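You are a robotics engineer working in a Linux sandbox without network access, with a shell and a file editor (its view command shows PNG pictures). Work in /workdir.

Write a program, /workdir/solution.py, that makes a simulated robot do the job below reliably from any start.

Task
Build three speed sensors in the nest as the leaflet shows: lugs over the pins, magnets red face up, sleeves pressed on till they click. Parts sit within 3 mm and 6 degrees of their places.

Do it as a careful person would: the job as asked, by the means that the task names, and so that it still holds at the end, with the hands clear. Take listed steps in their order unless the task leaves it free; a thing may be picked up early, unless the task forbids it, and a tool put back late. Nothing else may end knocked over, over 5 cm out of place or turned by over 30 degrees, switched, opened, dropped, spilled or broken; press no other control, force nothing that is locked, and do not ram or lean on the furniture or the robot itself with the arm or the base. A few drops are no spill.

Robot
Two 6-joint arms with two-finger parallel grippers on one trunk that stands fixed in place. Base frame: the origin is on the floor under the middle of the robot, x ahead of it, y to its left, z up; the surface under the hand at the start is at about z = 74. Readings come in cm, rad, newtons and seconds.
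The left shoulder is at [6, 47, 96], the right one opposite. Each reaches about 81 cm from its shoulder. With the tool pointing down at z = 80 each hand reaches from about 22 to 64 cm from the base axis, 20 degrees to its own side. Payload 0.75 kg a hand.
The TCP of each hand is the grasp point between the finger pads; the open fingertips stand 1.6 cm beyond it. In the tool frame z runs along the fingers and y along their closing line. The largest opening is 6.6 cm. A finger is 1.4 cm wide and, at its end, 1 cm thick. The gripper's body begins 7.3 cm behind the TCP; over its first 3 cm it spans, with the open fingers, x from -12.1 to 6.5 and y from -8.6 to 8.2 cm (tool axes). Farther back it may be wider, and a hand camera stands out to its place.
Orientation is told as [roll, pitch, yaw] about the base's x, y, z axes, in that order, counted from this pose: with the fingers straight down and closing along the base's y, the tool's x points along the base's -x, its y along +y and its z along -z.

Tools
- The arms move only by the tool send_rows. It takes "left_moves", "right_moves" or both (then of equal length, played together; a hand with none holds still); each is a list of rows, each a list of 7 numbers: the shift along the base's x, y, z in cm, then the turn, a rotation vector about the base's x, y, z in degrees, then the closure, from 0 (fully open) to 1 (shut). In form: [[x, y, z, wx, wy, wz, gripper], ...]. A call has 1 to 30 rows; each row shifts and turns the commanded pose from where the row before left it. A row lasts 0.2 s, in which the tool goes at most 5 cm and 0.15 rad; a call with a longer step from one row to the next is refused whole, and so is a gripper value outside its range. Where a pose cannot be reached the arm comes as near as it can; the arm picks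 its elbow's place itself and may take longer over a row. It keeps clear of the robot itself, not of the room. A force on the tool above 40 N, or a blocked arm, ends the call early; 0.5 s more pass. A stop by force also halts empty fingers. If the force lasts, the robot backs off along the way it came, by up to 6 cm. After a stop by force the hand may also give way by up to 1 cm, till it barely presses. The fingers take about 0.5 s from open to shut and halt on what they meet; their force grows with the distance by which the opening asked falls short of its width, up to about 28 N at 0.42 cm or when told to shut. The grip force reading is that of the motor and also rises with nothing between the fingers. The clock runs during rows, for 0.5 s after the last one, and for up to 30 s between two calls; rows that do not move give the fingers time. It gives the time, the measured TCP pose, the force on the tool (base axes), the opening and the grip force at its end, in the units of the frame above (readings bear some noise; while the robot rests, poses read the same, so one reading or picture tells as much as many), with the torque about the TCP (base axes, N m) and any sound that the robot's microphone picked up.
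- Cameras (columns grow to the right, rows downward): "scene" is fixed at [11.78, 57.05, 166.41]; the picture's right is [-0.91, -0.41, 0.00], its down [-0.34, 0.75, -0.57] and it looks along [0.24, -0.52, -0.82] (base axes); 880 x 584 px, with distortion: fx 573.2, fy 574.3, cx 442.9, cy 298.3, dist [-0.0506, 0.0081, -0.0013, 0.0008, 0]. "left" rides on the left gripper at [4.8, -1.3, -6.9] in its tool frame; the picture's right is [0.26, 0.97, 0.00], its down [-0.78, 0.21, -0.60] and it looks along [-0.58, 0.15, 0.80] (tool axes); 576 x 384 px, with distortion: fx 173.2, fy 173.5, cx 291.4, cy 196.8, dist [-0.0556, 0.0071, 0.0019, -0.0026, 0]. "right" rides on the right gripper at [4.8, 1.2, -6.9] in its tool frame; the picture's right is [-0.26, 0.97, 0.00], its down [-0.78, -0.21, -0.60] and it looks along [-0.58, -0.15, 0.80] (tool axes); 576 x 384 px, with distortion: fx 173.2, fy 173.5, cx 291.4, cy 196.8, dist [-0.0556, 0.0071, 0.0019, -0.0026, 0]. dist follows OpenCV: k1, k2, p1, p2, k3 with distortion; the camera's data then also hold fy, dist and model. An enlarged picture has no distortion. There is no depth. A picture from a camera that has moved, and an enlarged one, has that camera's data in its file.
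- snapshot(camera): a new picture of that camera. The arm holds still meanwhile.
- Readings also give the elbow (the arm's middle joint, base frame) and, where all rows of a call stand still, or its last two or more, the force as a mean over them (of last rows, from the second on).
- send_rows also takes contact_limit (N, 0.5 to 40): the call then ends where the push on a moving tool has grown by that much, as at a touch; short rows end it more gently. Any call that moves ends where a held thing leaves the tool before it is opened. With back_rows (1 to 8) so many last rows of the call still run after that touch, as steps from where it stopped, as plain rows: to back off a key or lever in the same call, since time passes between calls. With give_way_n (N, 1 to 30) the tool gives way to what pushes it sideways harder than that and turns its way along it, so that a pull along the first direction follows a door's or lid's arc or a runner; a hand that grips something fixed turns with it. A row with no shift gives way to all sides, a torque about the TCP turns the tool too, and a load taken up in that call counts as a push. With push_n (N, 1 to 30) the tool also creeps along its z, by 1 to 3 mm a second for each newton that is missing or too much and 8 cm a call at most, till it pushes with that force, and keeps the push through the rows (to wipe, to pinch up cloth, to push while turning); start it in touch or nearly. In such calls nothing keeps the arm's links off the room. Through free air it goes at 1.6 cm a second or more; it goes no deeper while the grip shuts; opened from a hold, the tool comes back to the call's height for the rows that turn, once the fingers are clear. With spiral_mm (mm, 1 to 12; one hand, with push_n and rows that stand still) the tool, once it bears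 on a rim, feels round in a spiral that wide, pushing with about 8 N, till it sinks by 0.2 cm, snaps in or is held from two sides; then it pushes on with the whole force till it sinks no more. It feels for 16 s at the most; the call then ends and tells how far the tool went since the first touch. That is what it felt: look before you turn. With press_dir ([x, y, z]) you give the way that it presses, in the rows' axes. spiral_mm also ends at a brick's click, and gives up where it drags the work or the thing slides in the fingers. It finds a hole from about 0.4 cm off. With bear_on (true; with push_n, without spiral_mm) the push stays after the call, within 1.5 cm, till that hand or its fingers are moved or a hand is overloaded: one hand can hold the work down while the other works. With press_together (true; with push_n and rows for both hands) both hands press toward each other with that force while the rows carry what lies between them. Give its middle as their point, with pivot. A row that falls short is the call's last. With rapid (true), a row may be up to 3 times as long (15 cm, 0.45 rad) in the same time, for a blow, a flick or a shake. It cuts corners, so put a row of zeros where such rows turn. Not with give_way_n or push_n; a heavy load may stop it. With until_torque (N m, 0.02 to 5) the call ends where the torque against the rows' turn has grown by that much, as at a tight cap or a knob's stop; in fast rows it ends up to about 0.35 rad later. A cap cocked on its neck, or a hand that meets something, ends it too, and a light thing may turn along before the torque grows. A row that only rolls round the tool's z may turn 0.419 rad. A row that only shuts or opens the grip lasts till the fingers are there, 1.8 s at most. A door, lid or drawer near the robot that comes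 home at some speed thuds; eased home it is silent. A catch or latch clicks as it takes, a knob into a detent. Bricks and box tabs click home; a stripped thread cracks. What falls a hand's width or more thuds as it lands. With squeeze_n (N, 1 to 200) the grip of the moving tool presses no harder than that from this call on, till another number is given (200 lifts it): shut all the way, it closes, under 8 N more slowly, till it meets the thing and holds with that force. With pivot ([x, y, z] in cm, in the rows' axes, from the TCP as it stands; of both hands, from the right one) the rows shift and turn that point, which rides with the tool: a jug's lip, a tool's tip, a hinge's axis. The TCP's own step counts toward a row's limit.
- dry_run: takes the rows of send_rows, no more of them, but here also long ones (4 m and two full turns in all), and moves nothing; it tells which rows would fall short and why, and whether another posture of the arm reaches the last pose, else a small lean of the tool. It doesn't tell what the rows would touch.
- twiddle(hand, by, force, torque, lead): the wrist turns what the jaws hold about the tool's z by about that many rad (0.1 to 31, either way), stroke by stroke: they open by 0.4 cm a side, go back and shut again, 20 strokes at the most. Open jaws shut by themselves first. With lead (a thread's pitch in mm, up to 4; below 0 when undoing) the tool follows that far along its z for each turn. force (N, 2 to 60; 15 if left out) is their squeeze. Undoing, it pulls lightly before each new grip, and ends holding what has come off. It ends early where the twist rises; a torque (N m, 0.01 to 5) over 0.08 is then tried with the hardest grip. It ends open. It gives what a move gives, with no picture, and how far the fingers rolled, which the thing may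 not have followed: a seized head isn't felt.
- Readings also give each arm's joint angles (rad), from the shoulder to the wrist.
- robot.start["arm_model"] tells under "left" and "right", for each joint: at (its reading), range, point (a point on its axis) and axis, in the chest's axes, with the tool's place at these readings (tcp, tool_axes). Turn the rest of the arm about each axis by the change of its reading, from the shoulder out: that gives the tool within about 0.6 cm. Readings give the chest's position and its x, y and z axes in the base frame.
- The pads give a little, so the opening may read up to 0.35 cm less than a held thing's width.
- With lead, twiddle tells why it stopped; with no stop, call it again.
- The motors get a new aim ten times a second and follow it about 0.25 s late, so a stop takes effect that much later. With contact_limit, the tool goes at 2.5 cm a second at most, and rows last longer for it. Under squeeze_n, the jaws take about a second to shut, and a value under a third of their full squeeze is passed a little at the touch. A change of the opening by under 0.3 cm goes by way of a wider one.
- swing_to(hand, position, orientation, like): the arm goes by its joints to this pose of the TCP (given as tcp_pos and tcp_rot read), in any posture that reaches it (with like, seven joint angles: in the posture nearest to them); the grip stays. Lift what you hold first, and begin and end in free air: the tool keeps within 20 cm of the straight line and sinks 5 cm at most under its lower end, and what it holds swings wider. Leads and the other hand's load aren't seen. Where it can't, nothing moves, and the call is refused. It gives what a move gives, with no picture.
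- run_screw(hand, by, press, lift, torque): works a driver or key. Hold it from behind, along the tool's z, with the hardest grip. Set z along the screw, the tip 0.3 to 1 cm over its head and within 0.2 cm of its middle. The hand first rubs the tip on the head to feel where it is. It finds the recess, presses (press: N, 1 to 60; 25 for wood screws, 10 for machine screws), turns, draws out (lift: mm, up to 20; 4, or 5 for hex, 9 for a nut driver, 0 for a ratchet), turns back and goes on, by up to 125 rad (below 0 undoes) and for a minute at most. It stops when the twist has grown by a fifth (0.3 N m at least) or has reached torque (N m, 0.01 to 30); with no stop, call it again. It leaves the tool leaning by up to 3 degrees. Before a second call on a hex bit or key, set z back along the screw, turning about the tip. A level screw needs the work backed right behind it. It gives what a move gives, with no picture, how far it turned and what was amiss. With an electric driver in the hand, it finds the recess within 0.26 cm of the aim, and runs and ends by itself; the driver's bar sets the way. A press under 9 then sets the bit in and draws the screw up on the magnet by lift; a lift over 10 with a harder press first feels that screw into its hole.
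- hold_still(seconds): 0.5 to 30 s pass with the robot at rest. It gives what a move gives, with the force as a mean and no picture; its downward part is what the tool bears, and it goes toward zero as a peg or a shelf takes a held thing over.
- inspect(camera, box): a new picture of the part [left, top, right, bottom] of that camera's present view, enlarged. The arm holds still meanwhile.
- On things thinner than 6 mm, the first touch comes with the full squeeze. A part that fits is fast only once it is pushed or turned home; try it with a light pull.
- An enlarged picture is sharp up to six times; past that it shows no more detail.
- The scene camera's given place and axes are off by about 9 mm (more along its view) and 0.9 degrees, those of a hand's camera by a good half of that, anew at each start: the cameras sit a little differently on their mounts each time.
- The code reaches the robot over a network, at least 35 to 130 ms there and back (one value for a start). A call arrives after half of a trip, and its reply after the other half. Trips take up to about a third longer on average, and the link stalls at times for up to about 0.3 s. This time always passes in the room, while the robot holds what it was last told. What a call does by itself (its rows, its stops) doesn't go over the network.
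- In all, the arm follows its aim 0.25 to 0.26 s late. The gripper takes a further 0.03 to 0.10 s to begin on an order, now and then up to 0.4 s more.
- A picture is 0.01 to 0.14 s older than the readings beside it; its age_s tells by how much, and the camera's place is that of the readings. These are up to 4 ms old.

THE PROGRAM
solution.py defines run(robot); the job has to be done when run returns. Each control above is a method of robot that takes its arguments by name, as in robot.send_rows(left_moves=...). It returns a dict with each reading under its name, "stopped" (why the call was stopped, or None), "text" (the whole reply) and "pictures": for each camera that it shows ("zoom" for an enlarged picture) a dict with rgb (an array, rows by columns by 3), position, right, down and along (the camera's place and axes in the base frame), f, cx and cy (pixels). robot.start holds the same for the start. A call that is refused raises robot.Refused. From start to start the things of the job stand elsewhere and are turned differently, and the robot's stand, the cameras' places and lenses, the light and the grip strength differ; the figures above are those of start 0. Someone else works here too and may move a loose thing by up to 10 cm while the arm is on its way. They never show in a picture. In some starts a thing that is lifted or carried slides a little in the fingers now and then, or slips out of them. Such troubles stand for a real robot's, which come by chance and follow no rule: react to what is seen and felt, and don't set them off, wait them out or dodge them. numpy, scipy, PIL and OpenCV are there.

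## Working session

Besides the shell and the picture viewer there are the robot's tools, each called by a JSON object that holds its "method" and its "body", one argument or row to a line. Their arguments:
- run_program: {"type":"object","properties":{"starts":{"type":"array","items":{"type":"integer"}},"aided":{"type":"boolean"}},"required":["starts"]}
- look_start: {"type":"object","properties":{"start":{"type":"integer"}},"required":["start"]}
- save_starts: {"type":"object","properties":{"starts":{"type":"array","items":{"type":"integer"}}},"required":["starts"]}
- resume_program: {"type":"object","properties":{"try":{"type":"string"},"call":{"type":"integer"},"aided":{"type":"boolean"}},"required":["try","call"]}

Start 0 reads:
clock: 0.0
left_tcp_pos: [34.72, 7.12, 101.19]
left_tcp_rot: [0.01, 0.007, -0.002]
left_wrist_force: [-0.4, 0.9, 0.0]
left_moment: [-0.01, 0.02, 0.01]
left_width: 6.59
left_finger_force: 0.0
left_joint angles: [0.948, 0.494, 0.0, 1.026, 0.0, 1.635, 0.944]
left_elbow: [17.34, 31.05, 119.54]
right_tcp_pos: [31.12, -16.97, 106.71]
right_tcp_rot: [-0.009, 0.007, 0.0]
right_wrist_force: [0.0, 0.0, 0.0]
right_moment: [0.03, 0.05, 0.0]
right_width: 6.6
right_finger_force: 0.0
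right_joint angles: [0.874, 0.117, 0.0, 1.401, 0.0, 1.635, 0.873]
right_elbow: [12.08, -39.57, 125.13]
chest position: [0.0, 0.02, 95.99]
chest axes: [[1.0, 0.0, 0.0], [0.0, 1.0, 0.0], [0.0, 0.0, 1.0]]
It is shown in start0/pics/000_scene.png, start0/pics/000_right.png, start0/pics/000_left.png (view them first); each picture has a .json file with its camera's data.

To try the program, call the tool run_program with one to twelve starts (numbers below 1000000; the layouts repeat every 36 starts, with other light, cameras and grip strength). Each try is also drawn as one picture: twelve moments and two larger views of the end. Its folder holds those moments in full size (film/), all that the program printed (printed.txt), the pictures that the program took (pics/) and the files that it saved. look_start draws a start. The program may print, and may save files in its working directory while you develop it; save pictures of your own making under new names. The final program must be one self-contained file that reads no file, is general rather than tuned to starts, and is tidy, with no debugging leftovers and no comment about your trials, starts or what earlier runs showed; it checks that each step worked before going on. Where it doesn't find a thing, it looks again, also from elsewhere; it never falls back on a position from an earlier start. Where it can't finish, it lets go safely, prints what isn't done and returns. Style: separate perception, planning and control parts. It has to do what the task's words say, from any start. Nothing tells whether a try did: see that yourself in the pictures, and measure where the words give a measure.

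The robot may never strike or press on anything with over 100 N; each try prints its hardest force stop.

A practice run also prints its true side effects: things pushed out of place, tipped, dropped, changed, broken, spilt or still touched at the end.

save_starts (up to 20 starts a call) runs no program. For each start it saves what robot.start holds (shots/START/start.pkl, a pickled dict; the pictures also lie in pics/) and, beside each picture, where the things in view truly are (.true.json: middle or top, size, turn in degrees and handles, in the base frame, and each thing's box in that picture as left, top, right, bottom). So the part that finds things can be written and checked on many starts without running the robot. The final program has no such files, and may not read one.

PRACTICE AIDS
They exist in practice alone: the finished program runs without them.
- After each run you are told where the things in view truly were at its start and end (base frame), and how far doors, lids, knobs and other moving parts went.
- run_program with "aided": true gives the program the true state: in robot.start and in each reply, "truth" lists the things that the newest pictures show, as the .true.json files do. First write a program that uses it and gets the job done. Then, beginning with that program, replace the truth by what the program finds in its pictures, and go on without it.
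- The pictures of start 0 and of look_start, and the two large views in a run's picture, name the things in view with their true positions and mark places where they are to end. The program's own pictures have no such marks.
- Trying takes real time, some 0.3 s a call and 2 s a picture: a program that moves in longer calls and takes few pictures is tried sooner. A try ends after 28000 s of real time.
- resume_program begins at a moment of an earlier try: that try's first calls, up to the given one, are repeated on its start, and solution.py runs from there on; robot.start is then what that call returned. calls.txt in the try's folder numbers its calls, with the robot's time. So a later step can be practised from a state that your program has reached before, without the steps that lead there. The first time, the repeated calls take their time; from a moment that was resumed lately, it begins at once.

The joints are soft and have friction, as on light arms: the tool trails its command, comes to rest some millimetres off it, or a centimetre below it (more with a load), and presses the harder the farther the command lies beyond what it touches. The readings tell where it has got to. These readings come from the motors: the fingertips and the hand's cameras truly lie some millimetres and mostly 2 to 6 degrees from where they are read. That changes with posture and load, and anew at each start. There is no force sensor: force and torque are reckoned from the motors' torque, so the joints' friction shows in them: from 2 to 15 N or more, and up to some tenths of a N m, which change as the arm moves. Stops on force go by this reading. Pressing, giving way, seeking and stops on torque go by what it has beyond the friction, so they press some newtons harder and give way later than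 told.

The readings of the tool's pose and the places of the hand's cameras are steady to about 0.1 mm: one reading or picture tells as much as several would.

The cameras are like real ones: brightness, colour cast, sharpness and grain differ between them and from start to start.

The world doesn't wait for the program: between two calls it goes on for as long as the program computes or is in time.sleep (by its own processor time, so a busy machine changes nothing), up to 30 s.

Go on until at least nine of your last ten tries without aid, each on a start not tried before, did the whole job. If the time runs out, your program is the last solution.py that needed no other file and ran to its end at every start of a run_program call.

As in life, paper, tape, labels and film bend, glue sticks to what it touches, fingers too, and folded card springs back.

```bash
cd /workdir; ls -laR . | head -50; cat start0/pics/*.json; nproc; free -g; python3 -V; pip list 2>/dev/null
```

```text
.:
total 16
drwxr-xr-x  4 agent agent 4096 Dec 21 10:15 .
drwxr-xr-x 22 root  root  4096 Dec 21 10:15 ..
drwxr-xr-x  2 agent agent 4096 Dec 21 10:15 pics
drwxr-xr-x  3 agent agent 4096 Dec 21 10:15 start0

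./pics:
total 8
drwxr-xr-x 2 agent agent 4096 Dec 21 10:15 .
drwxr-xr-x 4 agent agent 4096 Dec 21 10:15 ..

./start0:
total 12
drwxr-xr-x 3 agent agent 4096 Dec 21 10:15 .
drwxr-xr-x 4 agent agent 4096 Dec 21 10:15 ..
drwxr-xr-x 2 agent agent 4096 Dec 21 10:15 pics

./start0/pics:
total 1200
drwxr-xr-x 2 agent agent   4096 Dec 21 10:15 .
drwxr-xr-x 3 agent agent   4096 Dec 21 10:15 ..
-rw-r--r-- 1 agent agent    273 Jan  1  1970 000_left.json
-rw-r--r-- 1 agent agent 289220 Jan  1  1970 000_left.png
-rw-r--r-- 1 agent agent    275 Jan  1  1970 000_right.json
-rw-r--r-- 1 agent agent 278290 Jan  1  1970 000_right.png
-rw-r--r-- 1 agent agent    276 Jan  1  1970 000_scene.json
-rw-r--r-- 1 agent agent 636568 Jan  1  1970 000_scene.png
{"position": [29.94, 5.79, 108.23], "right": [-0.256, 0.9666, 0.0128], "down": [0.7799, 0.1986, 0.5936], "along": [0.5713, 0.1619, -0.8046], "f": 173.2, "cx": 291.4, "cy": 196.8, "fy": 173.5, "dist": [-0.0556, 0.0071, 0.0019, -0.0026, 0], "model": "radial", "age_s": 0.048}{"position": [26.3, -15.63, 113.65], "right": [0.254, 0.9672, -0.0091], "down": [0.7801, -0.1994, 0.593], "along": [0.5717, -0.1578, -0.8051], "f": 173.2, "cx": 291.4, "cy": 196.8, "fy": 173.5, "dist": [-0.0556, 0.0071, 0.0019, -0.0026, 0], "model": "radial", "age_s": 0.025}{"position": [11.78, 57.05, 166.41], "right": [-0.9105, -0.4136, 0.0], "down": [-0.3385, 0.7451, -0.5747], "along": [0.2377, -0.5232, -0.8184], "f": 573.2, "cx": 442.9, "cy": 298.3, "fy": 574.3, "dist": [-0.0506, 0.0081, -0.0013, 0.0008, 0], "model": "radial", "age_s": 0.043}2
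               total        used        free      shared  buff/cache   available
Mem:               3           0           3           0           0           3
Swap:              0           0           0
Python 3.13.15
```

View /workdir/start0/pics/000_scene.png

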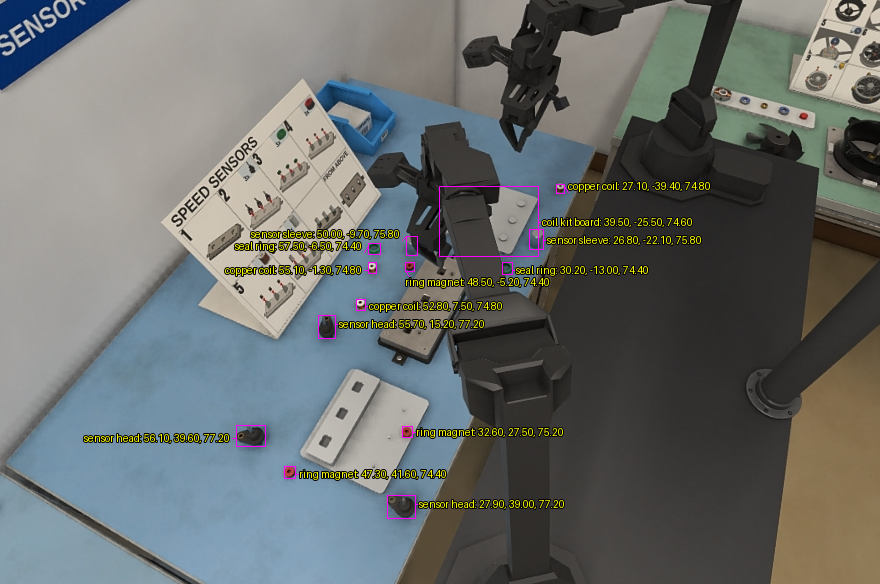

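View /workdir/start0/pics/000_right.png

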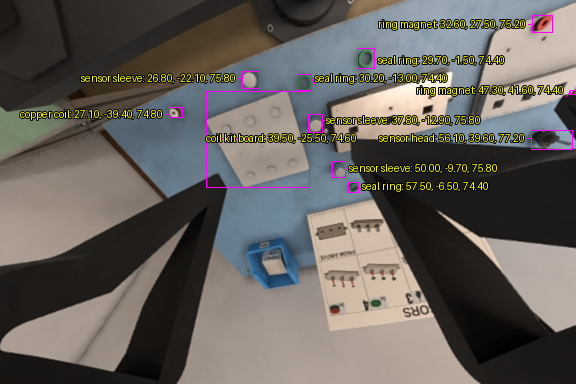

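View /workdir/start0/pics/000_left.png

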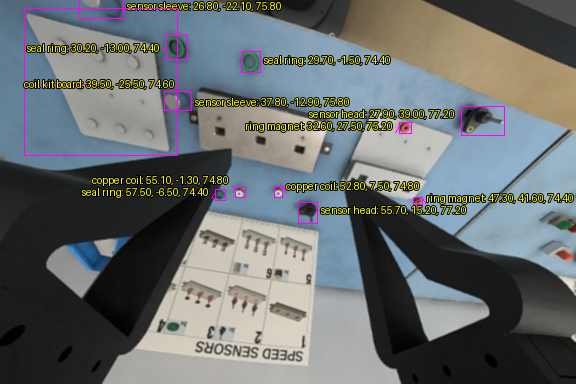

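{"method": "save_starts", "body": {
  "starts": [0,1,2,3,4,5,6,7,8,9,10,11,12,13,14,15,16,17,18,19]
}}

```text
shots/0: start.pkl, pics/000_scene.true.json, pics/000_right.true.json, pics/000_left.true.json
shots/1: start.pkl, pics/000_scene.true.json, pics/000_right.true.json, pics/000_left.true.json
shots/2: start.pkl, pics/000_scene.true.json, pics/000_right.true.json, pics/000_left.true.json
shots/3: start.pkl, pics/000_scene.true.json, pics/000_right.true.json, pics/000_left.true.json
shots/4: start.pkl, pics/000_scene.true.json, pics/000_right.true.json, pics/000_left.true.json
shots/5: start.pkl, pics/000_scene.true.json, pics/000_right.true.json, pics/000_left.true.json
shots/6: start.pkl, pics/000_scene.true.json, pics/000_right.true.json, pics/000_left.true.json
shots/7: start.pkl, pics/000_scene.true.json, pics/000_right.true.json, pics/000_left.true.json
shots/8: start.pkl, pics/000_scene.true.json, pics/000_right.true.json, pics/000_left.true.json
shots/9: start.pkl, pics/000_scene.true.json, pics/000_right.true.json, pics/000_left.true.json
shots/10: start.pkl, pics/000_scene.true.json, pics/000_right.true.json, pics/000_left.true.json
shots/11: start.pkl, pics/000_scene.true.json, pics/000_right.true.json, pics/000_left.true.json
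shots/12: start.pkl, pics/000_scene.true.json, pics/000_right.true.json, pics/000_left.true.json
shots/13: start.pkl, pics/000_scene.true.json, pics/000_right.true.json, pics/000_left.true.json
shots/14: start.pkl, pics/000_scene.true.json, pics/000_right.true.json, pics/000_left.true.json
shots/15: start.pkl, pics/000_scene.true.json, pics/000_right.true.json, pics/000_left.true.json
shots/16: start.pkl, pics/000_scene.true.json, pics/000_right.true.json, pics/000_left.true.json
shots/17: start.pkl, pics/000_scene.true.json, pics/000_right.true.json, pics/000_left.true.json
shots/18: start.pkl, pics/000_scene.true.json, pics/000_right.true.json, pics/000_left.true.json
shots/19: start.pkl, pics/000_scene.true.json, pics/000_right.true.json, pics/000_left.true.json
```

```bash
cd /workdir; ls shots shots/0 shots/0/pics; cat shots/0/pics/*scene*.true.json; python3 -c "
import pickle
d=pickle.load(open('shots/0/start.pkl','rb'))
for k,v in d.items():
    if k!='pictures': print(k,':',v)
for k,v in d['pictures'].items(): print(k,{a:(b if a!='rgb' else b.shape) for a,b in v.items()})
"; python3 -c "
import numpy,scipy,cv2,PIL;print(numpy.__version__,scipy.__version__,cv2.__version__,PIL.__version__)"; python3 -c "import torch"; python3 -c "import matplotlib"; python3 -c "import sklearn"; which gcc g++ cc
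```

```text
shots:
0
1
10
11
12
13
14
15
16
17
18
19
2
3
4
5
6
7
8
9

shots/0:
pics
start.pkl

shots/0/pics:
000_left.json
000_left.png
000_left.true.json
000_right.json
000_right.png
000_right.true.json
000_scene.json
000_scene.png
000_scene.true.json
{"time_s": 0.0, "things": [{"name": "sensor head", "centre": [56.1, 39.6, 77.2], "size": [3.0, 4.6, 6.5], "yaw": 117.0, "tilt": 0, "foot_top_z": [74.0, 80.5], "box": [236, 425, 265, 446]}, {"name": "seal ring", "centre": [57.5, -6.5, 74.4], "size": [2.7, 2.7, 0.8], "yaw": -167.0, "tilt": 0, "foot_top_z": [74.0, 74.8], "box": [368, 243, 380, 254]}, {"name": "ring magnet", "centre": [47.3, 41.6, 74.4], "size": [1.7, 1.7, 0.8], "yaw": -155.0, "tilt": 0, "foot_top_z": [74.0, 74.8], "box": [284, 466, 295, 478]}, {"name": "copper coil", "centre": [27.1, -39.4, 74.8], "size": [1.7, 1.7, 1.6], "yaw": 85.0, "tilt": 0, "foot_top_z": [74.0, 75.6], "box": [556, 184, 564, 193]}, {"name": "sensor head", "centre": [55.7, 15.2, 77.2], "size": [3.0, 4.6, 6.5], "yaw": 30.0, "tilt": 0, "foot_top_z": [74.0, 80.5], "box": [318, 315, 335, 338]}, {"name": "seal ring", "centre": [30.2, -13.0, 74.4], "size": [2.7, 2.7, 0.8], "yaw": -173.0, "tilt": 0, "foot_top_z": [74.0, 74.8], "box": [502, 262, 512, 274]}, {"name": "ring magnet", "centre": [48.5, -5.2, 74.4], "size": [1.7, 1.7, 0.8], "yaw": 179.0, "tilt": 0, "foot_top_z": [74.0, 74.8], "box": [405, 262, 414, 271]}, {"name": "copper coil", "centre": [52.8, 7.5, 74.8], "size": [1.7, 1.7, 1.6], "yaw": -8.0, "tilt": 0, "foot_top_z": [74.0, 75.6], "box": [356, 299, 365, 310]}, {"name": "sensor head", "centre": [27.9, 39.0, 77.2], "size": [3.0, 4.6, 6.5], "yaw": 88.0, "tilt": 0, "foot_top_z": [74.0, 80.5], "box": [387, 495, 415, 518]}, {"name": "seal ring", "centre": [29.7, -1.5, 74.4], "size": [2.7,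 2.7, 0.8], "yaw": 157.0, "tilt": 0, "foot_top_z": [74.0, 74.8]}, {"name": "ring magnet", "centre": [32.6, 27.5, 75.2], "size": [1.7, 1.7, 0.8], "yaw": 139.0, "tilt": 0, "foot_top_z": [74.8, 75.6], "box": [402, 426, 412, 437]}, {"name": "copper coil", "centre": [55.1, -1.3, 74.8], "size": [1.7, 1.7, 1.6], "yaw": -89.0, "tilt": 0, "foot_top_z": [74.0, 75.6], "box": [368, 262, 376, 273]}, {"name": "sensor sleeve", "centre": [26.8, -22.1, 75.8], "size": [2.5, 2.5, 3.6], "yaw": 98.0, "tilt": 0, "foot_top_z": [74.0, 77.5], "box": [529, 229, 543, 249]}, {"name": "sensor sleeve", "centre": [37.8, -12.9, 75.8], "size": [2.5, 2.5, 3.6], "yaw": -88.0, "tilt": 0, "foot_top_z": [74.0, 77.5]}, {"name": "sensor sleeve", "centre": [50.0, -9.7, 75.8], "size": [2.5, 2.5, 3.6], "yaw": -36.0, "tilt": 0, "foot_top_z": [74.0, 77.5], "box": [406, 236, 417, 255]}, {"name": "coil kit board", "centre": [39.5, -25.5, 74.6], "size": [18.0, 18.0, 1.2], "yaw": -90.0, "tilt": 0, "foot_top_z": [74.0, 75.2], "box": [439, 186, 538, 256]}]}stopped : None
text : clock: 0.0
left_tcp_pos: [34.72, 7.12, 101.19]
left_tcp_rot: [0.01, 0.007, -0.002]
left_wrist_force: [-0.4, 0.9, 0.0]
left_moment: [-0.01, 0.02, 0.01]
left_width: 6.59
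left_finger_force: 0.0
left_joint angles: [0.948, 0.494, 0.0, 1.026, 0.0, 1.635, 0.944]
left_elbow: [17.34, 31.05, 119.54]
right_tcp_pos: [31.12, -16.97, 106.71]
right_tcp_rot: [-0.009, 0.007, 0.0]
right_wrist_force: [0.0, 0.0, 0.0]
right_moment: [0.03, 0.05, 0.0]
right_width: 6.6
right_finger_force: 0.0
right_joint angles: [0.874, 0.117, 0.0, 1.401, 0.0, 1.635, 0.873]
right_elbow: [12.08, -39.57, 125.13]
chest position: [0.0, 0.02, 95.99]
chest axes: [[1.0, 0.0, 0.0], [0.0, 1.0, 0.0], [0.0, 0.0, 1.0]]
clock : 0.0
left_tcp_pos : [34.72, 7.12, 101.19]
left_tcp_rot : [0.01, 0.007, -0.002]
left_wrist_force : [-0.4, 0.9, 0.0]
left_moment : [-0.01, 0.02, 0.01]
left_width : 6.59
left_finger_force : 0.0
left_joint angles : [0.948, 0.494, 0.0, 1.026, 0.0, 1.635, 0.944]
left_elbow : [17.34, 31.05, 119.54]
right_tcp_pos : [31.12, -16.97, 106.71]
right_tcp_rot : [-0.009, 0.007, 0.0]
right_wrist_force : [0.0, 0.0, 0.0]
right_moment : [0.03, 0.05, 0.0]
right_width : 6.6
right_finger_force : 0.0
right_joint angles : [0.874, 0.117, 0.0, 1.401, 0.0, 1.635, 0.873]
right_elbow : [12.08, -39.57, 125.13]
chest position : [0.0, 0.02, 95.99]
chest axes : [[1.0, 0.0, 0.0], [0.0, 1.0, 0.0], [0.0, 0.0, 1.0]]
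arm_model : {'left': {'at': [0.94719, 0.49306, 0.0, 1.02573, -0.00017, 1.63625, 0.9451], 'range': [[-3.05433, 3.05433], [-1.81514, 1.22173], [0.0, 0.0], [0.03491, 3.10669], [-3.05433, 3.05433], [-1.8326, 2.19911], [-3.05433, 3.05433]], 'point': [[6.0, 47.0, -4.81], [6.0, 47.0, 0.0], [6.0, 47.0, 0.0], [17.36, 31.22, 23.61], [29.02, 15.0, 24.65], [34.85, 6.9, 25.17], [34.77, 7.01, 14.7]], 'axis': [[0.0, 0.0, -1.0], [0.8117, 0.584, 0.0], [0.0, 0.0, 0.0], [0.8117, 0.584, 0.0], [-0.5832, 0.8106, -0.0521], [0.8117, 0.584, 0.0001], [0.0077, -0.0109, 0.9999]], 'slides': [False, False, False, False, False, False, False], 'tcp': [34.71, 7.11, 5.2], 'tool_axes': [[-1.0, 0.0013, 0.0069], [0.0013, 0.9999, 0.0109], [-0.0069, 0.0109, -0.9999]]}, 'right': {'at': [0.87441, 0.11694, 0.0, 1.40098, 0.00017, 1.63485, 0.87266], 'range': [[-3.05433, 3.05433], [-1.81514, 1.22173], [0.0, 0.0], [0.03491, 3.10669], [-3.05433, 3.05433], [-1.8326, 2.19911], [-3.05433, 3.05433]], 'point': [[6.0, -47.0, -4.8], [6.0, -47.0, 0.0], [6.0, -47.0, 0.0], [12.04, -39.78, 29.1], [24.85, -24.46, 30.16], [31.26, -16.8, 30.69], [31.18, -16.89, 20.21]], 'axis': [[0.0, 0.0, 1.0], [-0.7671, 0.6415, 0.0], [0.0, 0.0, 0.0], [-0.7671, 0.6415, 0.0], [0.6406, 0.766, 0.0529], [-0.7671, 0.6415, 0.0002], [-0.0073, -0.0083, -0.9999]], 'slides': [False, False, False, False, False, False, False], 'tcp': [31.12, -16.96, 10.72], 'tool_axes': [[-1.0, -0.0008, 0.0065], [-0.0009, 1.0, -0.0083], [-0.0065, -0.0083, -0.9999]]}}
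scene {'position': array([ 11.78,  57.05, 166.41]), 'right': array([-0.9105, -0.4136,  0.    ]), 'down': array([-0.3385,  0.7451, -0.5747]), 'along': array([ 0.2377, -0.5232, -0.8184]), 'f': 573.2, 'cx': 442.9, 'cy': 298.3, 'fy': 574.3, 'dist': array([-0.0506,  0.0081, -0.0013,  0.0008,  0.    ]), 'model': 'radial', 'age_s': 0.043, 'rgb': (584, 880, 3)}
right {'position': array([ 26.3 , -15.63, 113.65]), 'right': array([ 0.254 ,  0.9672, -0.0091]), 'down': array([ 0.7801, -0.1994,  0.593 ]), 'along': array([ 0.5717, -0.1578, -0.8051]), 'f': 173.2, 'cx': 291.4, 'cy': 196.8, 'fy': 173.5, 'dist': array([-0.0556,  0.0071,  0.0019, -0.0026,  0.    ]), 'model': 'radial', 'age_s': 0.025, 'rgb': (384, 576, 3)}
left {'position': array([ 29.94,   5.79, 108.23]), 'right': array([-0.256 ,  0.9666,  0.0128]), 'down': array([0.7799, 0.1986, 0.5936]), 'along': array([ 0.5713,  0.1619, -0.8046]), 'f': 173.2, 'cx': 291.4, 'cy': 196.8, 'fy': 173.5, 'dist': array([-0.0556,  0.0071,  0.0019, -0.0026,  0.    ]), 'model': 'radial', 'age_s': 0.048, 'rgb': (384, 576, 3)}
2.3.5 1.16.1 4.12.0 12.3.0Traceback (most recent call last):
  File "<string>", line 1, in <module>
    import torch
ModuleNotFoundError: No module named 'torch'
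Traceback (most recent call last):
  File "<string>", line 1, in <module>
    import matplotlib
ModuleNotFoundError: No module named 'matplotlib'
Traceback (most recent call last):
  File "<string>", line 1, in <module>
    import sklearn
ModuleNotFoundError: No module named 'sklearn'
which: no gcc in (/usr/local/sbin:/usr/local/bin:/usr/sbin:/usr/bin:/sbin:/bin)
which: no g++ in (/usr/local/sbin:/usr/local/bin:/usr/sbin:/usr/bin:/sbin:/bin)
which: no cc in (/usr/local/sbin:/usr/local/bin:/usr/sbin:/usr/bin:/sbin:/bin)
```

```bash
cd /workdir; cat > solution.py <<'E'
import numpy as np
from PIL import Image
def run(robot):
    r=robot.inspect(camera="scene", box=[150,70,400,345])
    print(r["text"]); print({k:(v if k!='rgb' else v.shape) for k,v in r["pictures"]["zoom"].items()})
    robot.inspect(camera="scene", box=[160,170,300,300])
    robot.inspect(camera="scene", box=[230,80,370,210])
    robot.inspect(camera="scene", box=[230,210,370,340])
    robot.inspect(camera="scene", box=[270,140,400,270])
    robot.inspect(camera="left", box=[140,200,340,380])
    robot.inspect(camera="left", box=[180,70,340,180])
    robot.inspect(camera="left", box=[430,80,530,160])
    robot.inspect(camera="scene", box=[220,350,450,530])
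    print(dir(robot))
E
python3 - <<'E'
from PIL import Image
import glob
W=Image.new('RGB',(880*2,584*3))
for i in range(6):
    W.paste(Image.open(f'/workdir/shots/{i+1}/pics/000_scene.png'),((i%2)*880,(i//2)*584))
W.save('/tmp/m.png')
E
```

```text
(no output)
```

{"method": "run_program", "body": {
  "starts": [0],
  "aided": true
}}

```text
start 0: the program ran to its end; ended at 1 s after 9 calls; force stops 0; side effects: none; picture: runs/002_start0/film.png
truly, at the start (base frame, cm): sensor head middle [56.1, 39.6, 77.2], turned 117.0 degrees; seal ring middle [57.5, -6.5, 74.4], turned -167.0 degrees; ring magnet middle [47.3, 41.6, 74.4], turned -155.0 degrees; copper coil middle [27.1, -39.4, 74.8], turned 85.0 degrees; sensor head middle [55.7, 15.2, 77.2], turned 30.0 degrees; seal ring middle [30.2, -13.0, 74.4], turned -173.0 degrees; ring magnet middle [48.5, -5.2, 74.4], turned 179.0 degrees; copper coil middle [52.8, 7.5, 74.8], turned -8.0 degrees; sensor head middle [27.9, 39.0, 77.2], turned 88.0 degrees; seal ring middle [29.7, -1.5, 74.4], turned 157.0 degrees; ring magnet middle [32.6, 27.5, 75.2], turned 139.0 degrees; copper coil middle [55.1, -1.3, 74.8], turned -89.0 degrees; sensor sleeve middle [26.8, -22.1, 75.8], turned 98.0 degrees; sensor sleeve middle [37.8, -12.9, 75.8], turned -88.0 degrees; sensor sleeve middle [50.0, -9.7, 75.8], turned -36.0 degrees; coil kit board middle [39.5, -25.5, 74.6], turned -90.0 degrees
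truly, at the end (base frame, cm): sensor head middle [56.1, 39.6, 77.2], turned 117.0 degrees; seal ring middle [57.5, -6.5, 74.4], turned -167.0 degrees; ring magnet middle [47.3, 41.6, 74.4], turned -155.0 degrees; copper coil middle [27.1, -39.4, 74.8], turned 85.0 degrees; sensor head middle [55.7, 15.2, 77.2], turned 30.0 degrees; seal ring middle [30.2, -13.0, 74.4], turned -173.0 degrees; ring magnet middle [48.5, -5.2, 74.4], turned 179.0 degrees; copper coil middle [52.8, 7.5, 74.8], turned -8.0 degrees; sensor head middle [27.9, 39.0, 77.2], turned 88.0 degrees; seal ring middle [29.7, -1.5, 74.4], turned 157.0 degrees; ring magnet middle [32.6, 27.5, 75.2], turned 139.0 degrees; copper coil middle [55.1, -1.3, 74.8], turned -89.0 degrees; sensor sleeve middle [26.8, -22.1, 75.8], turned 98.0 degrees; sensor sleeve middle [37.8, -12.9, 75.8], turned -88.0 degrees; sensor sleeve middle [50.0, -9.7, 75.8], turned -36.0 degrees; coil kit board middle [39.5, -25.5, 74.6], turned -90.0 degrees
2.07 times; it has an f, cx and cy of its own
{'position': array([ 11.78,  57.05, 166.41]), 'right': array([-0.9105, -0.4136,  0.    ]), 'down': array([-0.3385,  0.7451, -0.5747]), 'along': array([ 0.2377, -0.5232, -0.8184]), 'f': 1188.8, 'cx': 794.8, 'cy': 481.7, 'age_s': 0.053, 'rgb': (580, 880, 3)}
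['Refused', '__class__', '__delattr__', '__dict__', '__dir__', '__doc__', '__eq__', '__firstlineno__', '__format__', '__ge__', '__getattr__', '__getattribute__', '__getstate__', '__gt__', '__hash__', '__init__', '__init_subclass__', '__le__', '__lt__', '__module__', '__ne__', '__new__', '__reduce__', '__reduce_ex__', '__repr__', '__setattr__', '__sizeof__', '__static_attributes__', '__str__', '__subclasshook__', '__weakref__', '_answer', '_n', 'start']
```

View /tmp/m.png

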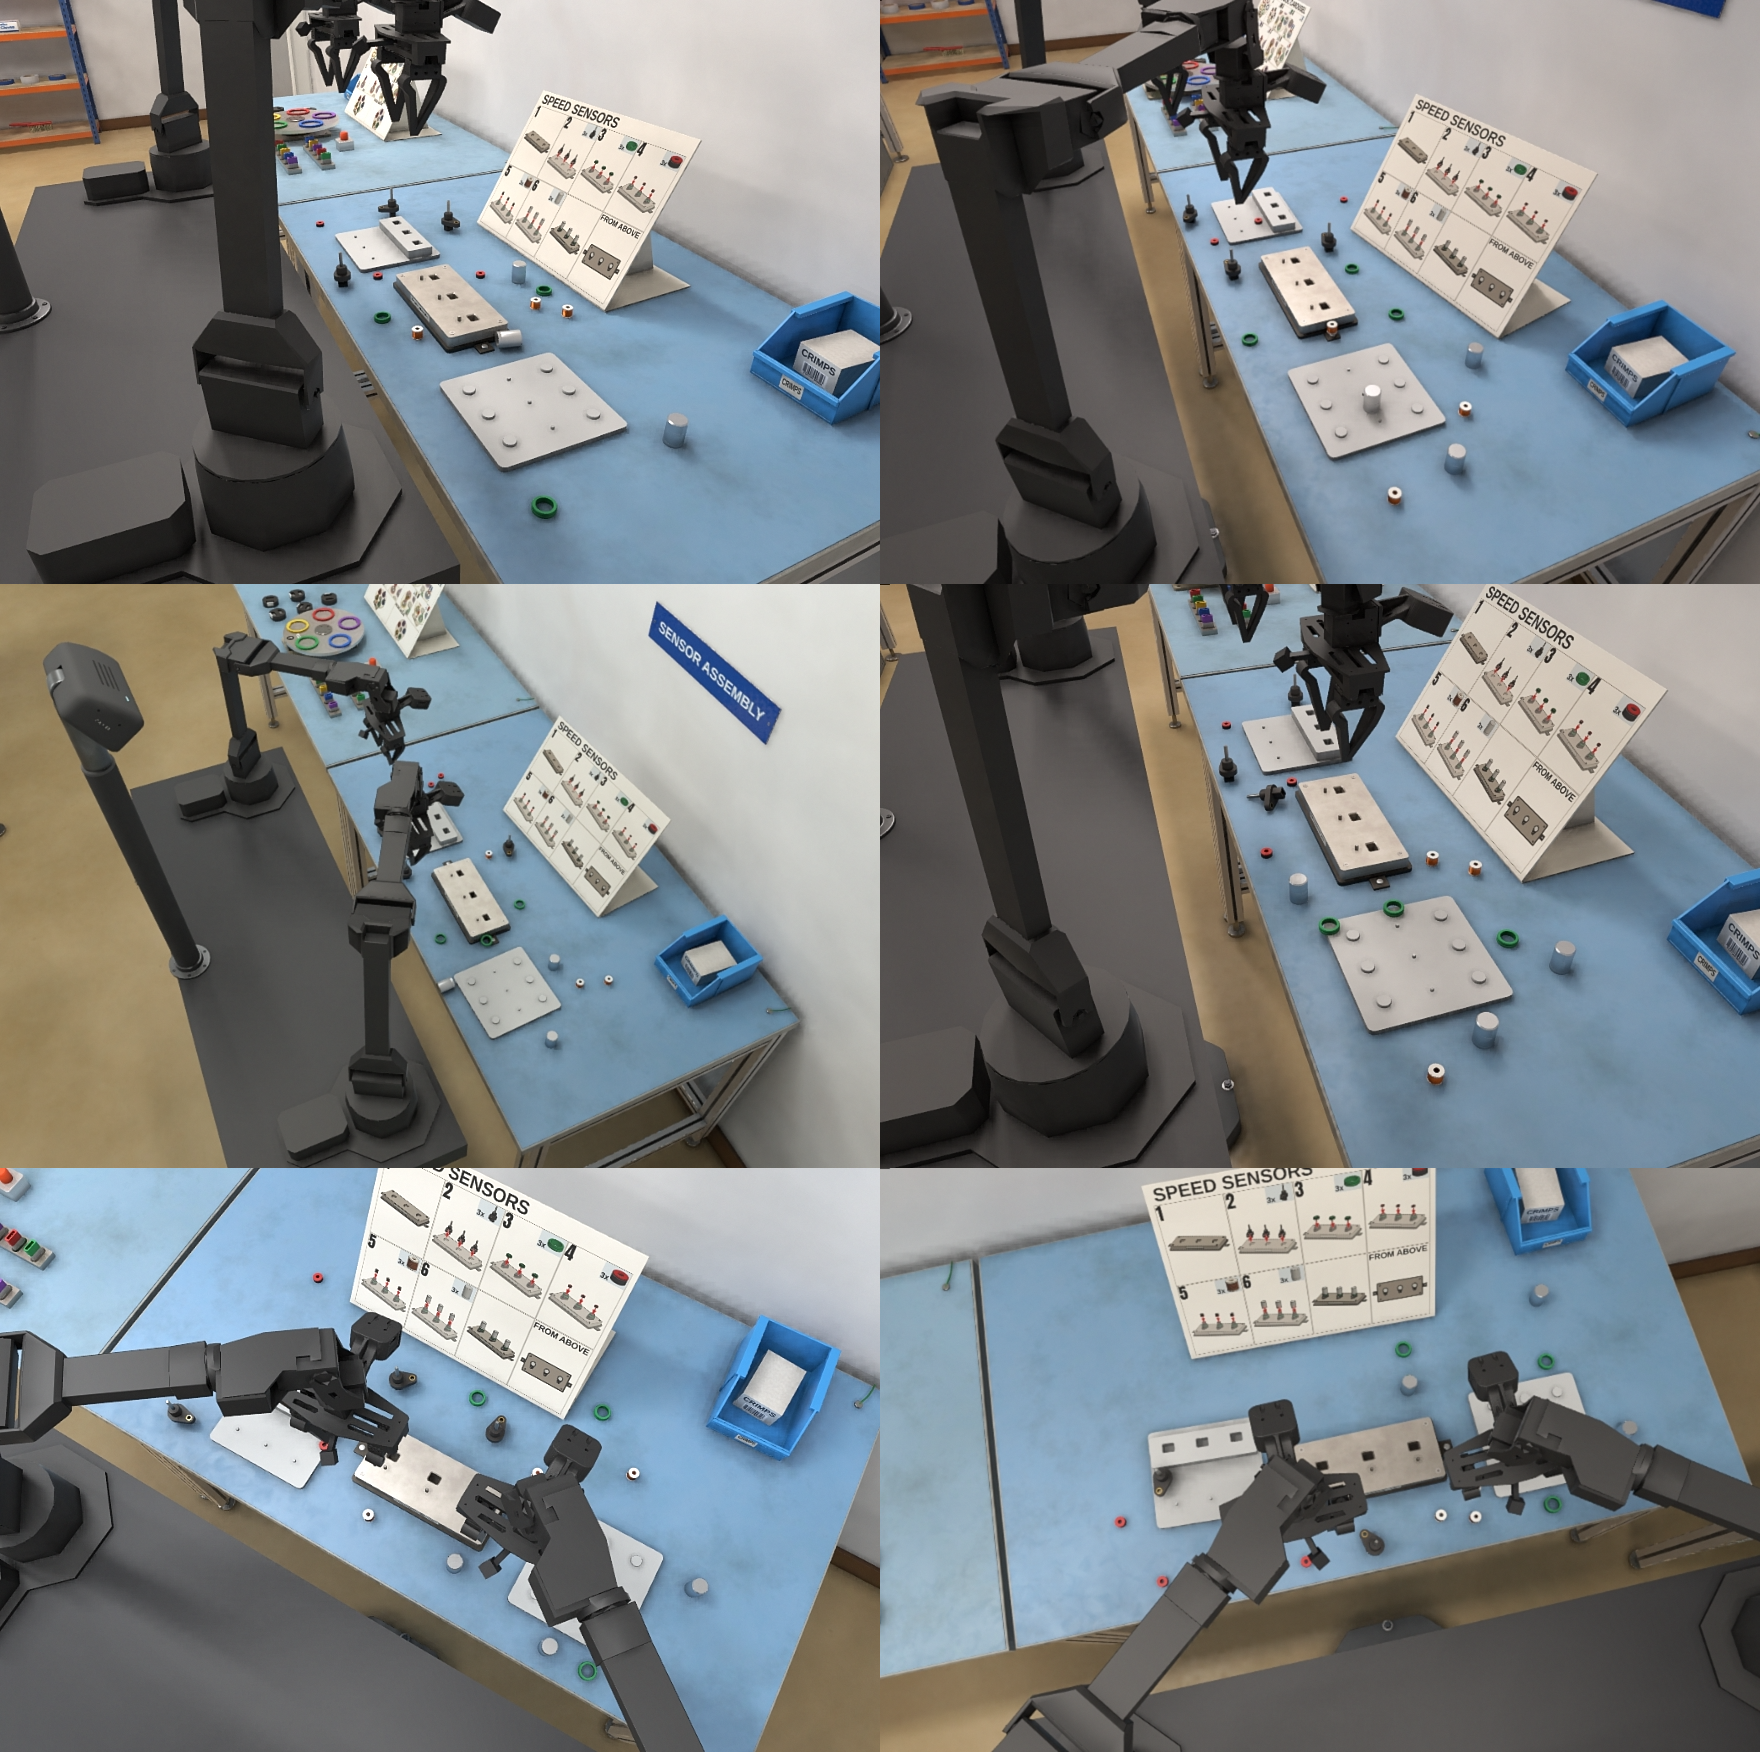

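```bash
cd /workdir; ls -R runs | head -60; cat runs/002_start0/calls.txt; python3 - <<'E'
import json,glob
for s in range(20):
    T={}
    for c in ['scene','left','right']:
        d=json.load(open(f'shots/{s}/pics/000_{c}.true.json'))
        for t in d['things']:
            T[(t['name'],tuple(t['centre']))]=t
    print(s,len(T))
    for k,t in sorted(T.items()):
        print('   ',t['name'],t['centre'],t['size'],t['yaw'],t['tilt'],t['foot_top_z'],{a:b for a,b in t.items() if a not in('name','centre','size','yaw','tilt','foot_top_z','box')})
    if s>=4: break
E
```

```text
runs:
002_start0

runs/002_start0:
calls.txt
film
film.png
pics
printed.txt
solution.py

runs/002_start0/film:
00_0s.png
01_0s.png
02_0s.png
03_0s.png
04_0s.png
05_0s.png
06_1s.png
07_1s.png
08_1s.png
09_1s.png
10_1s.png
11_1s.png

runs/002_start0/pics:
000_left.json
000_left.png
000_right.json
000_right.png
000_scene.json
000_scene.png
001_zoom.json
001_zoom.png
002_zoom.json
002_zoom.png
003_zoom.json
003_zoom.png
004_zoom.json
004_zoom.png
005_zoom.json
005_zoom.png
006_zoom.json
006_zoom.png
007_zoom.json
007_zoom.png
008_zoom.json
008_zoom.png
009_zoom.json
009_zoom.png
1 0.1 s inspect
2 0.2 s inspect
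3 0.4 s inspect
4 0.5 s inspect
5 0.6 s inspect
6 0.7 s inspect
7 0.8 s inspect
8 0.9 s inspect
9 1.1 s inspect
0 16
    coil kit board [39.5, -25.5, 74.6] [18.0, 18.0, 1.2] -90.0 0 [74.0, 75.2] {}
    copper coil [27.1, -39.4, 74.8] [1.7, 1.7, 1.6] 85.0 0 [74.0, 75.6] {}
    copper coil [52.8, 7.5, 74.8] [1.7, 1.7, 1.6] -8.0 0 [74.0, 75.6] {}
    copper coil [55.1, -1.3, 74.8] [1.7, 1.7, 1.6] -89.0 0 [74.0, 75.6] {}
    ring magnet [32.6, 27.5, 75.2] [1.7, 1.7, 0.8] 139.0 0 [74.8, 75.6] {}
    ring magnet [47.3, 41.6, 74.4] [1.7, 1.7, 0.8] -155.0 0 [74.0, 74.8] {}
    ring magnet [48.5, -5.2, 74.4] [1.7, 1.7, 0.8] 179.0 0 [74.0, 74.8] {}
    seal ring [29.7, -1.5, 74.4] [2.7, 2.7, 0.8] 157.0 0 [74.0, 74.8] {}
    seal ring [30.2, -13.0, 74.4] [2.7, 2.7, 0.8] -173.0 0 [74.0, 74.8] {}
    seal ring [57.5, -6.5, 74.4] [2.7, 2.7, 0.8] -167.0 0 [74.0, 74.8] {}
    sensor head [27.9, 39.0, 77.2] [3.0, 4.6, 6.5] 88.0 0 [74.0, 80.5] {}
    sensor head [55.7, 15.2, 77.2] [3.0, 4.6, 6.5] 30.0 0 [74.0, 80.5] {}
    sensor head [56.1, 39.6, 77.2] [3.0, 4.6, 6.5] 117.0 0 [74.0, 80.5] {}
    sensor sleeve [26.8, -22.1, 75.8] [2.5, 2.5, 3.6] 98.0 0 [74.0, 77.5] {}
    sensor sleeve [37.8, -12.9, 75.8] [2.5, 2.5, 3.6] -88.0 0 [74.0, 77.5] {}
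    sensor sleeve [50.0, -9.7, 75.8] [2.5, 2.5, 3.6] -36.0 0 [74.0, 77.5] {}
1 16
    copper coil [32.8, -13.7, 74.8] [1.7, 1.7, 1.6] 137.0 0 [74.0, 75.6] {}
    copper coil [53.8, -13.5, 74.8] [1.7, 1.7, 1.6] -7.0 0 [74.0, 75.6] {}
    copper coil [57.1, -17.8, 74.8] [1.7, 1.7, 1.6] -76.0 0 [74.0, 75.6] {}
    head kit board [39.5, 19.5, 75.2] [18.0, 16.0, 2.5] -90.0 0 [74.0, 76.5] {}
    ring magnet [30.5, 35.9, 74.4] [1.7, 1.7, 0.8] -113.0 0 [74.0, 74.8] {}
    ring magnet [33.7, 7.6, 74.4] [1.7, 1.7, 0.8] 122.0 0 [74.0, 74.8] {}
    ring magnet [50.7, 0.3, 74.4] [1.7, 1.7, 0.8] -56.0 0 [74.0, 74.8] {}
    seal ring [29.6, -6.5, 74.4] [2.7, 2.7, 0.8] 9.0 0 [74.0, 74.8] {}
    seal ring [32.1, -51.0, 74.4] [2.7, 2.7, 0.8] -150.0 0 [74.0, 74.8] {}
    seal ring [57.9, -9.6, 74.4] [2.7, 2.7, 0.8] -176.0 0 [74.0, 74.8] {}
    sensor head [27.4, 8.3, 77.2] [3.0, 4.6, 6.5] 166.0 0 [74.0, 80.5] {}
    sensor head [45.6, 34.6, 77.2] [3.0, 4.6, 6.5] -101.0 0 [74.0, 80.5] {}
    sensor head [54.7, 21.6, 77.2] [3.0, 4.6, 6.5] 19.0 0 [74.0, 80.5] {}
    sensor sleeve [44.2, -21.5, 75.2] [2.5, 2.5, 3.6] -105.0 90 [73.7, 76.7] {}
    sensor sleeve [52.0, -48.5, 75.8] [2.5, 2.5, 3.6] -105.0 0 [74.0, 77.5] {}
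    sensor sleeve [56.1, -4.0, 75.8] [2.5, 2.5, 3.6] 16.0 0 [74.0, 77.5] {}
2 16
    coil kit board [44.5, -30.5, 74.6] [18.0, 18.0, 1.2] -90.0 0 [74.0, 75.2] {}
    copper coil [40.8, -47.8, 74.8] [1.7, 1.7, 1.6] 176.0 0 [74.0, 75.6] {}
    copper coil [45.7, -15.4, 75.5] [1.7, 1.7, 1.6] 30.0 0 [74.7, 76.3] {}
    copper coil [57.0, -38.6, 74.8] [1.7, 1.7, 1.6] -49.0 0 [74.0, 75.6] {}
    ring magnet [34.1, 19.6, 74.4] [1.7, 1.7, 0.8] -117.0 0 [74.0, 74.8] {}
    ring magnet [44.6, 23.1, 75.2] [1.7, 1.7, 0.8] -46.0 0 [74.8, 75.6] {}
    ring magnet [66.0, 26.6, 74.4] [1.7, 1.7, 0.8] 175.0 0 [74.0, 74.8] {}
    seal ring [32.4, -12.1, 74.4] [2.7, 2.7, 0.8] -4.0 0 [74.0, 74.8] {}
    seal ring [56.4, 0.6, 74.4] [2.7, 2.7, 0.8] 103.0 0 [74.0, 74.8] {}
    seal ring [58.0, -14.9, 74.4] [2.7, 2.7, 0.8] -27.0 0 [74.0, 74.8] {}
    sensor head [31.1, 29.5, 77.2] [3.0, 4.6, 6.5] -33.0 0 [74.0, 80.5] {}
    sensor head [34.4, 7.2, 77.2] [3.0, 4.6, 6.5] -170.0 0 [74.0, 80.5] {}
    sensor head [55.0, 9.6, 77.2] [3.0, 4.6, 6.5] 178.0 0 [74.0, 80.5] {}
    sensor sleeve [44.5, -33.2, 76.6] [2.5, 2.5, 3.6] 148.0 0 [74.8, 78.3] {}
    sensor sleeve [50.5, -46.3, 75.8] [2.5, 2.5, 3.6] -119.0 0 [74.0, 77.5] {}
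    sensor sleeve [63.9, -30.1, 75.8] [2.5, 2.5, 3.6] -67.0 0 [74.0, 77.5] {}
3 16
    copper coil [56.2, 8.2, 74.8] [1.7, 1.7, 1.6] -74.0 0 [74.0, 75.6] {}
    copper coil [58.0, -34.7, 74.8] [1.7, 1.7, 1.6] -123.0 0 [74.0, 75.6] {}
    copper coil [64.4, -36.7, 74.8] [1.7, 1.7, 1.6] -113.0 0 [74.0, 75.6] {}
    head kit board [44.5, 24.5, 75.2] [18.0, 16.0, 2.5] -90.0 0 [74.0, 76.5] {}
    ring magnet [40.3, 36.9, 74.4] [1.7, 1.7, 0.8] 173.0 0 [74.0, 74.8] {}
    ring magnet [53.1, 38.4, 74.4] [1.7, 1.7, 0.8] -13.0 0 [74.0, 74.8] {}
    ring magnet [57.0, 40.6, 74.4] [1.7, 1.7, 0.8] 16.0 0 [74.0, 74.8] {}
    seal ring [34.3, -10.5, 74.4] [2.7, 2.7, 0.8] -65.0 0 [74.0, 74.8] {}
    seal ring [43.8, -15.7, 75.0] [2.7, 2.7, 0.8] -39.0 15 [74.2, 75.8] {}
    seal ring [56.2, -9.0, 74.4] [2.7, 2.7, 0.8] 133.0 0 [74.0, 74.8] {}
    sensor head [34.0, 25.7, 77.2] [3.0, 4.6, 6.5] -4.0 0 [74.0, 80.5] {}
    sensor head [34.2, 11.3, 77.2] [3.0, 4.6, 6.5] 171.0 0 [74.0, 80.5] {}
    sensor head [61.3, 7.0, 77.2] [3.0, 4.6, 6.5] -24.0 0 [74.0, 80.5] {}
    sensor sleeve [30.0, -23.0, 75.2] [2.5, 2.5, 3.6] -87.0 90 [73.7, 76.7] {}
    sensor sleeve [45.0, -44.7, 75.8] [2.5, 2.5, 3.6] -25.0 0 [74.0, 77.5] {}
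    sensor sleeve [55.0, -27.9, 75.8] [2.5, 2.5, 3.6] 166.0 0 [74.0, 77.5] {}
4 16
    coil kit board [44.5, -35.5, 74.6] [18.0, 18.0, 1.2] -90.0 0 [74.0, 75.2] {}
    copper coil [40.3, -51.6, 74.8] [1.7, 1.7, 1.6] 98.0 0 [74.0, 75.6] {}
    copper coil [54.2, -18.8, 74.8] [1.7, 1.7, 1.6] 103.0 0 [74.0, 75.6] {}
    copper coil [59.1, -22.6, 74.8] [1.7, 1.7, 1.6] -79.0 0 [74.0, 75.6] {}
    ring magnet [32.1, -10.0, 74.4] [1.7, 1.7, 0.8] -11.0 0 [74.0, 74.8] {}
    ring magnet [33.8, 28.8, 74.4] [1.7, 1.7, 0.8] 153.0 0 [74.0, 74.8] {}
    ring magnet [40.4, 6.7, 74.4] [1.7, 1.7, 0.8] -53.0 0 [74.0, 74.8] {}
    seal ring [36.1, -27.7, 75.2] [2.7, 2.7, 0.8] 50.0 0 [74.8, 75.6] {}
    seal ring [45.1, -27.1, 75.2] [2.7, 2.7, 0.8] -16.0 0 [74.8, 75.6] {}
    seal ring [57.2, -35.8, 74.4] [2.7, 2.7, 0.8] -66.0 0 [74.0, 74.8] {}
    sensor head [30.8, 12.0, 77.2] [3.0, 4.6, 6.5] 177.0 0 [74.0, 80.5] {}
    sensor head [34.8, 2.7, 74.9] [3.0, 4.6, 6.5] -164.0 107 [71.9, 77.9] {}
    sensor head [48.5, 34.0, 77.2] [3.0, 4.6, 6.5] 166.0 0 [74.0, 80.5] {}
    sensor sleeve [34.1, -20.3, 75.8] [2.5, 2.5, 3.6] 106.0 0 [74.0, 77.5] {}
    sensor sleeve [47.4, -48.7, 75.8] [2.5, 2.5, 3.6] -31.0 0 [74.0, 77.5] {}
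    sensor sleeve [61.2, -41.8, 75.8] [2.5, 2.5, 3.6] -25.0 0 [74.0, 77.5] {}
```

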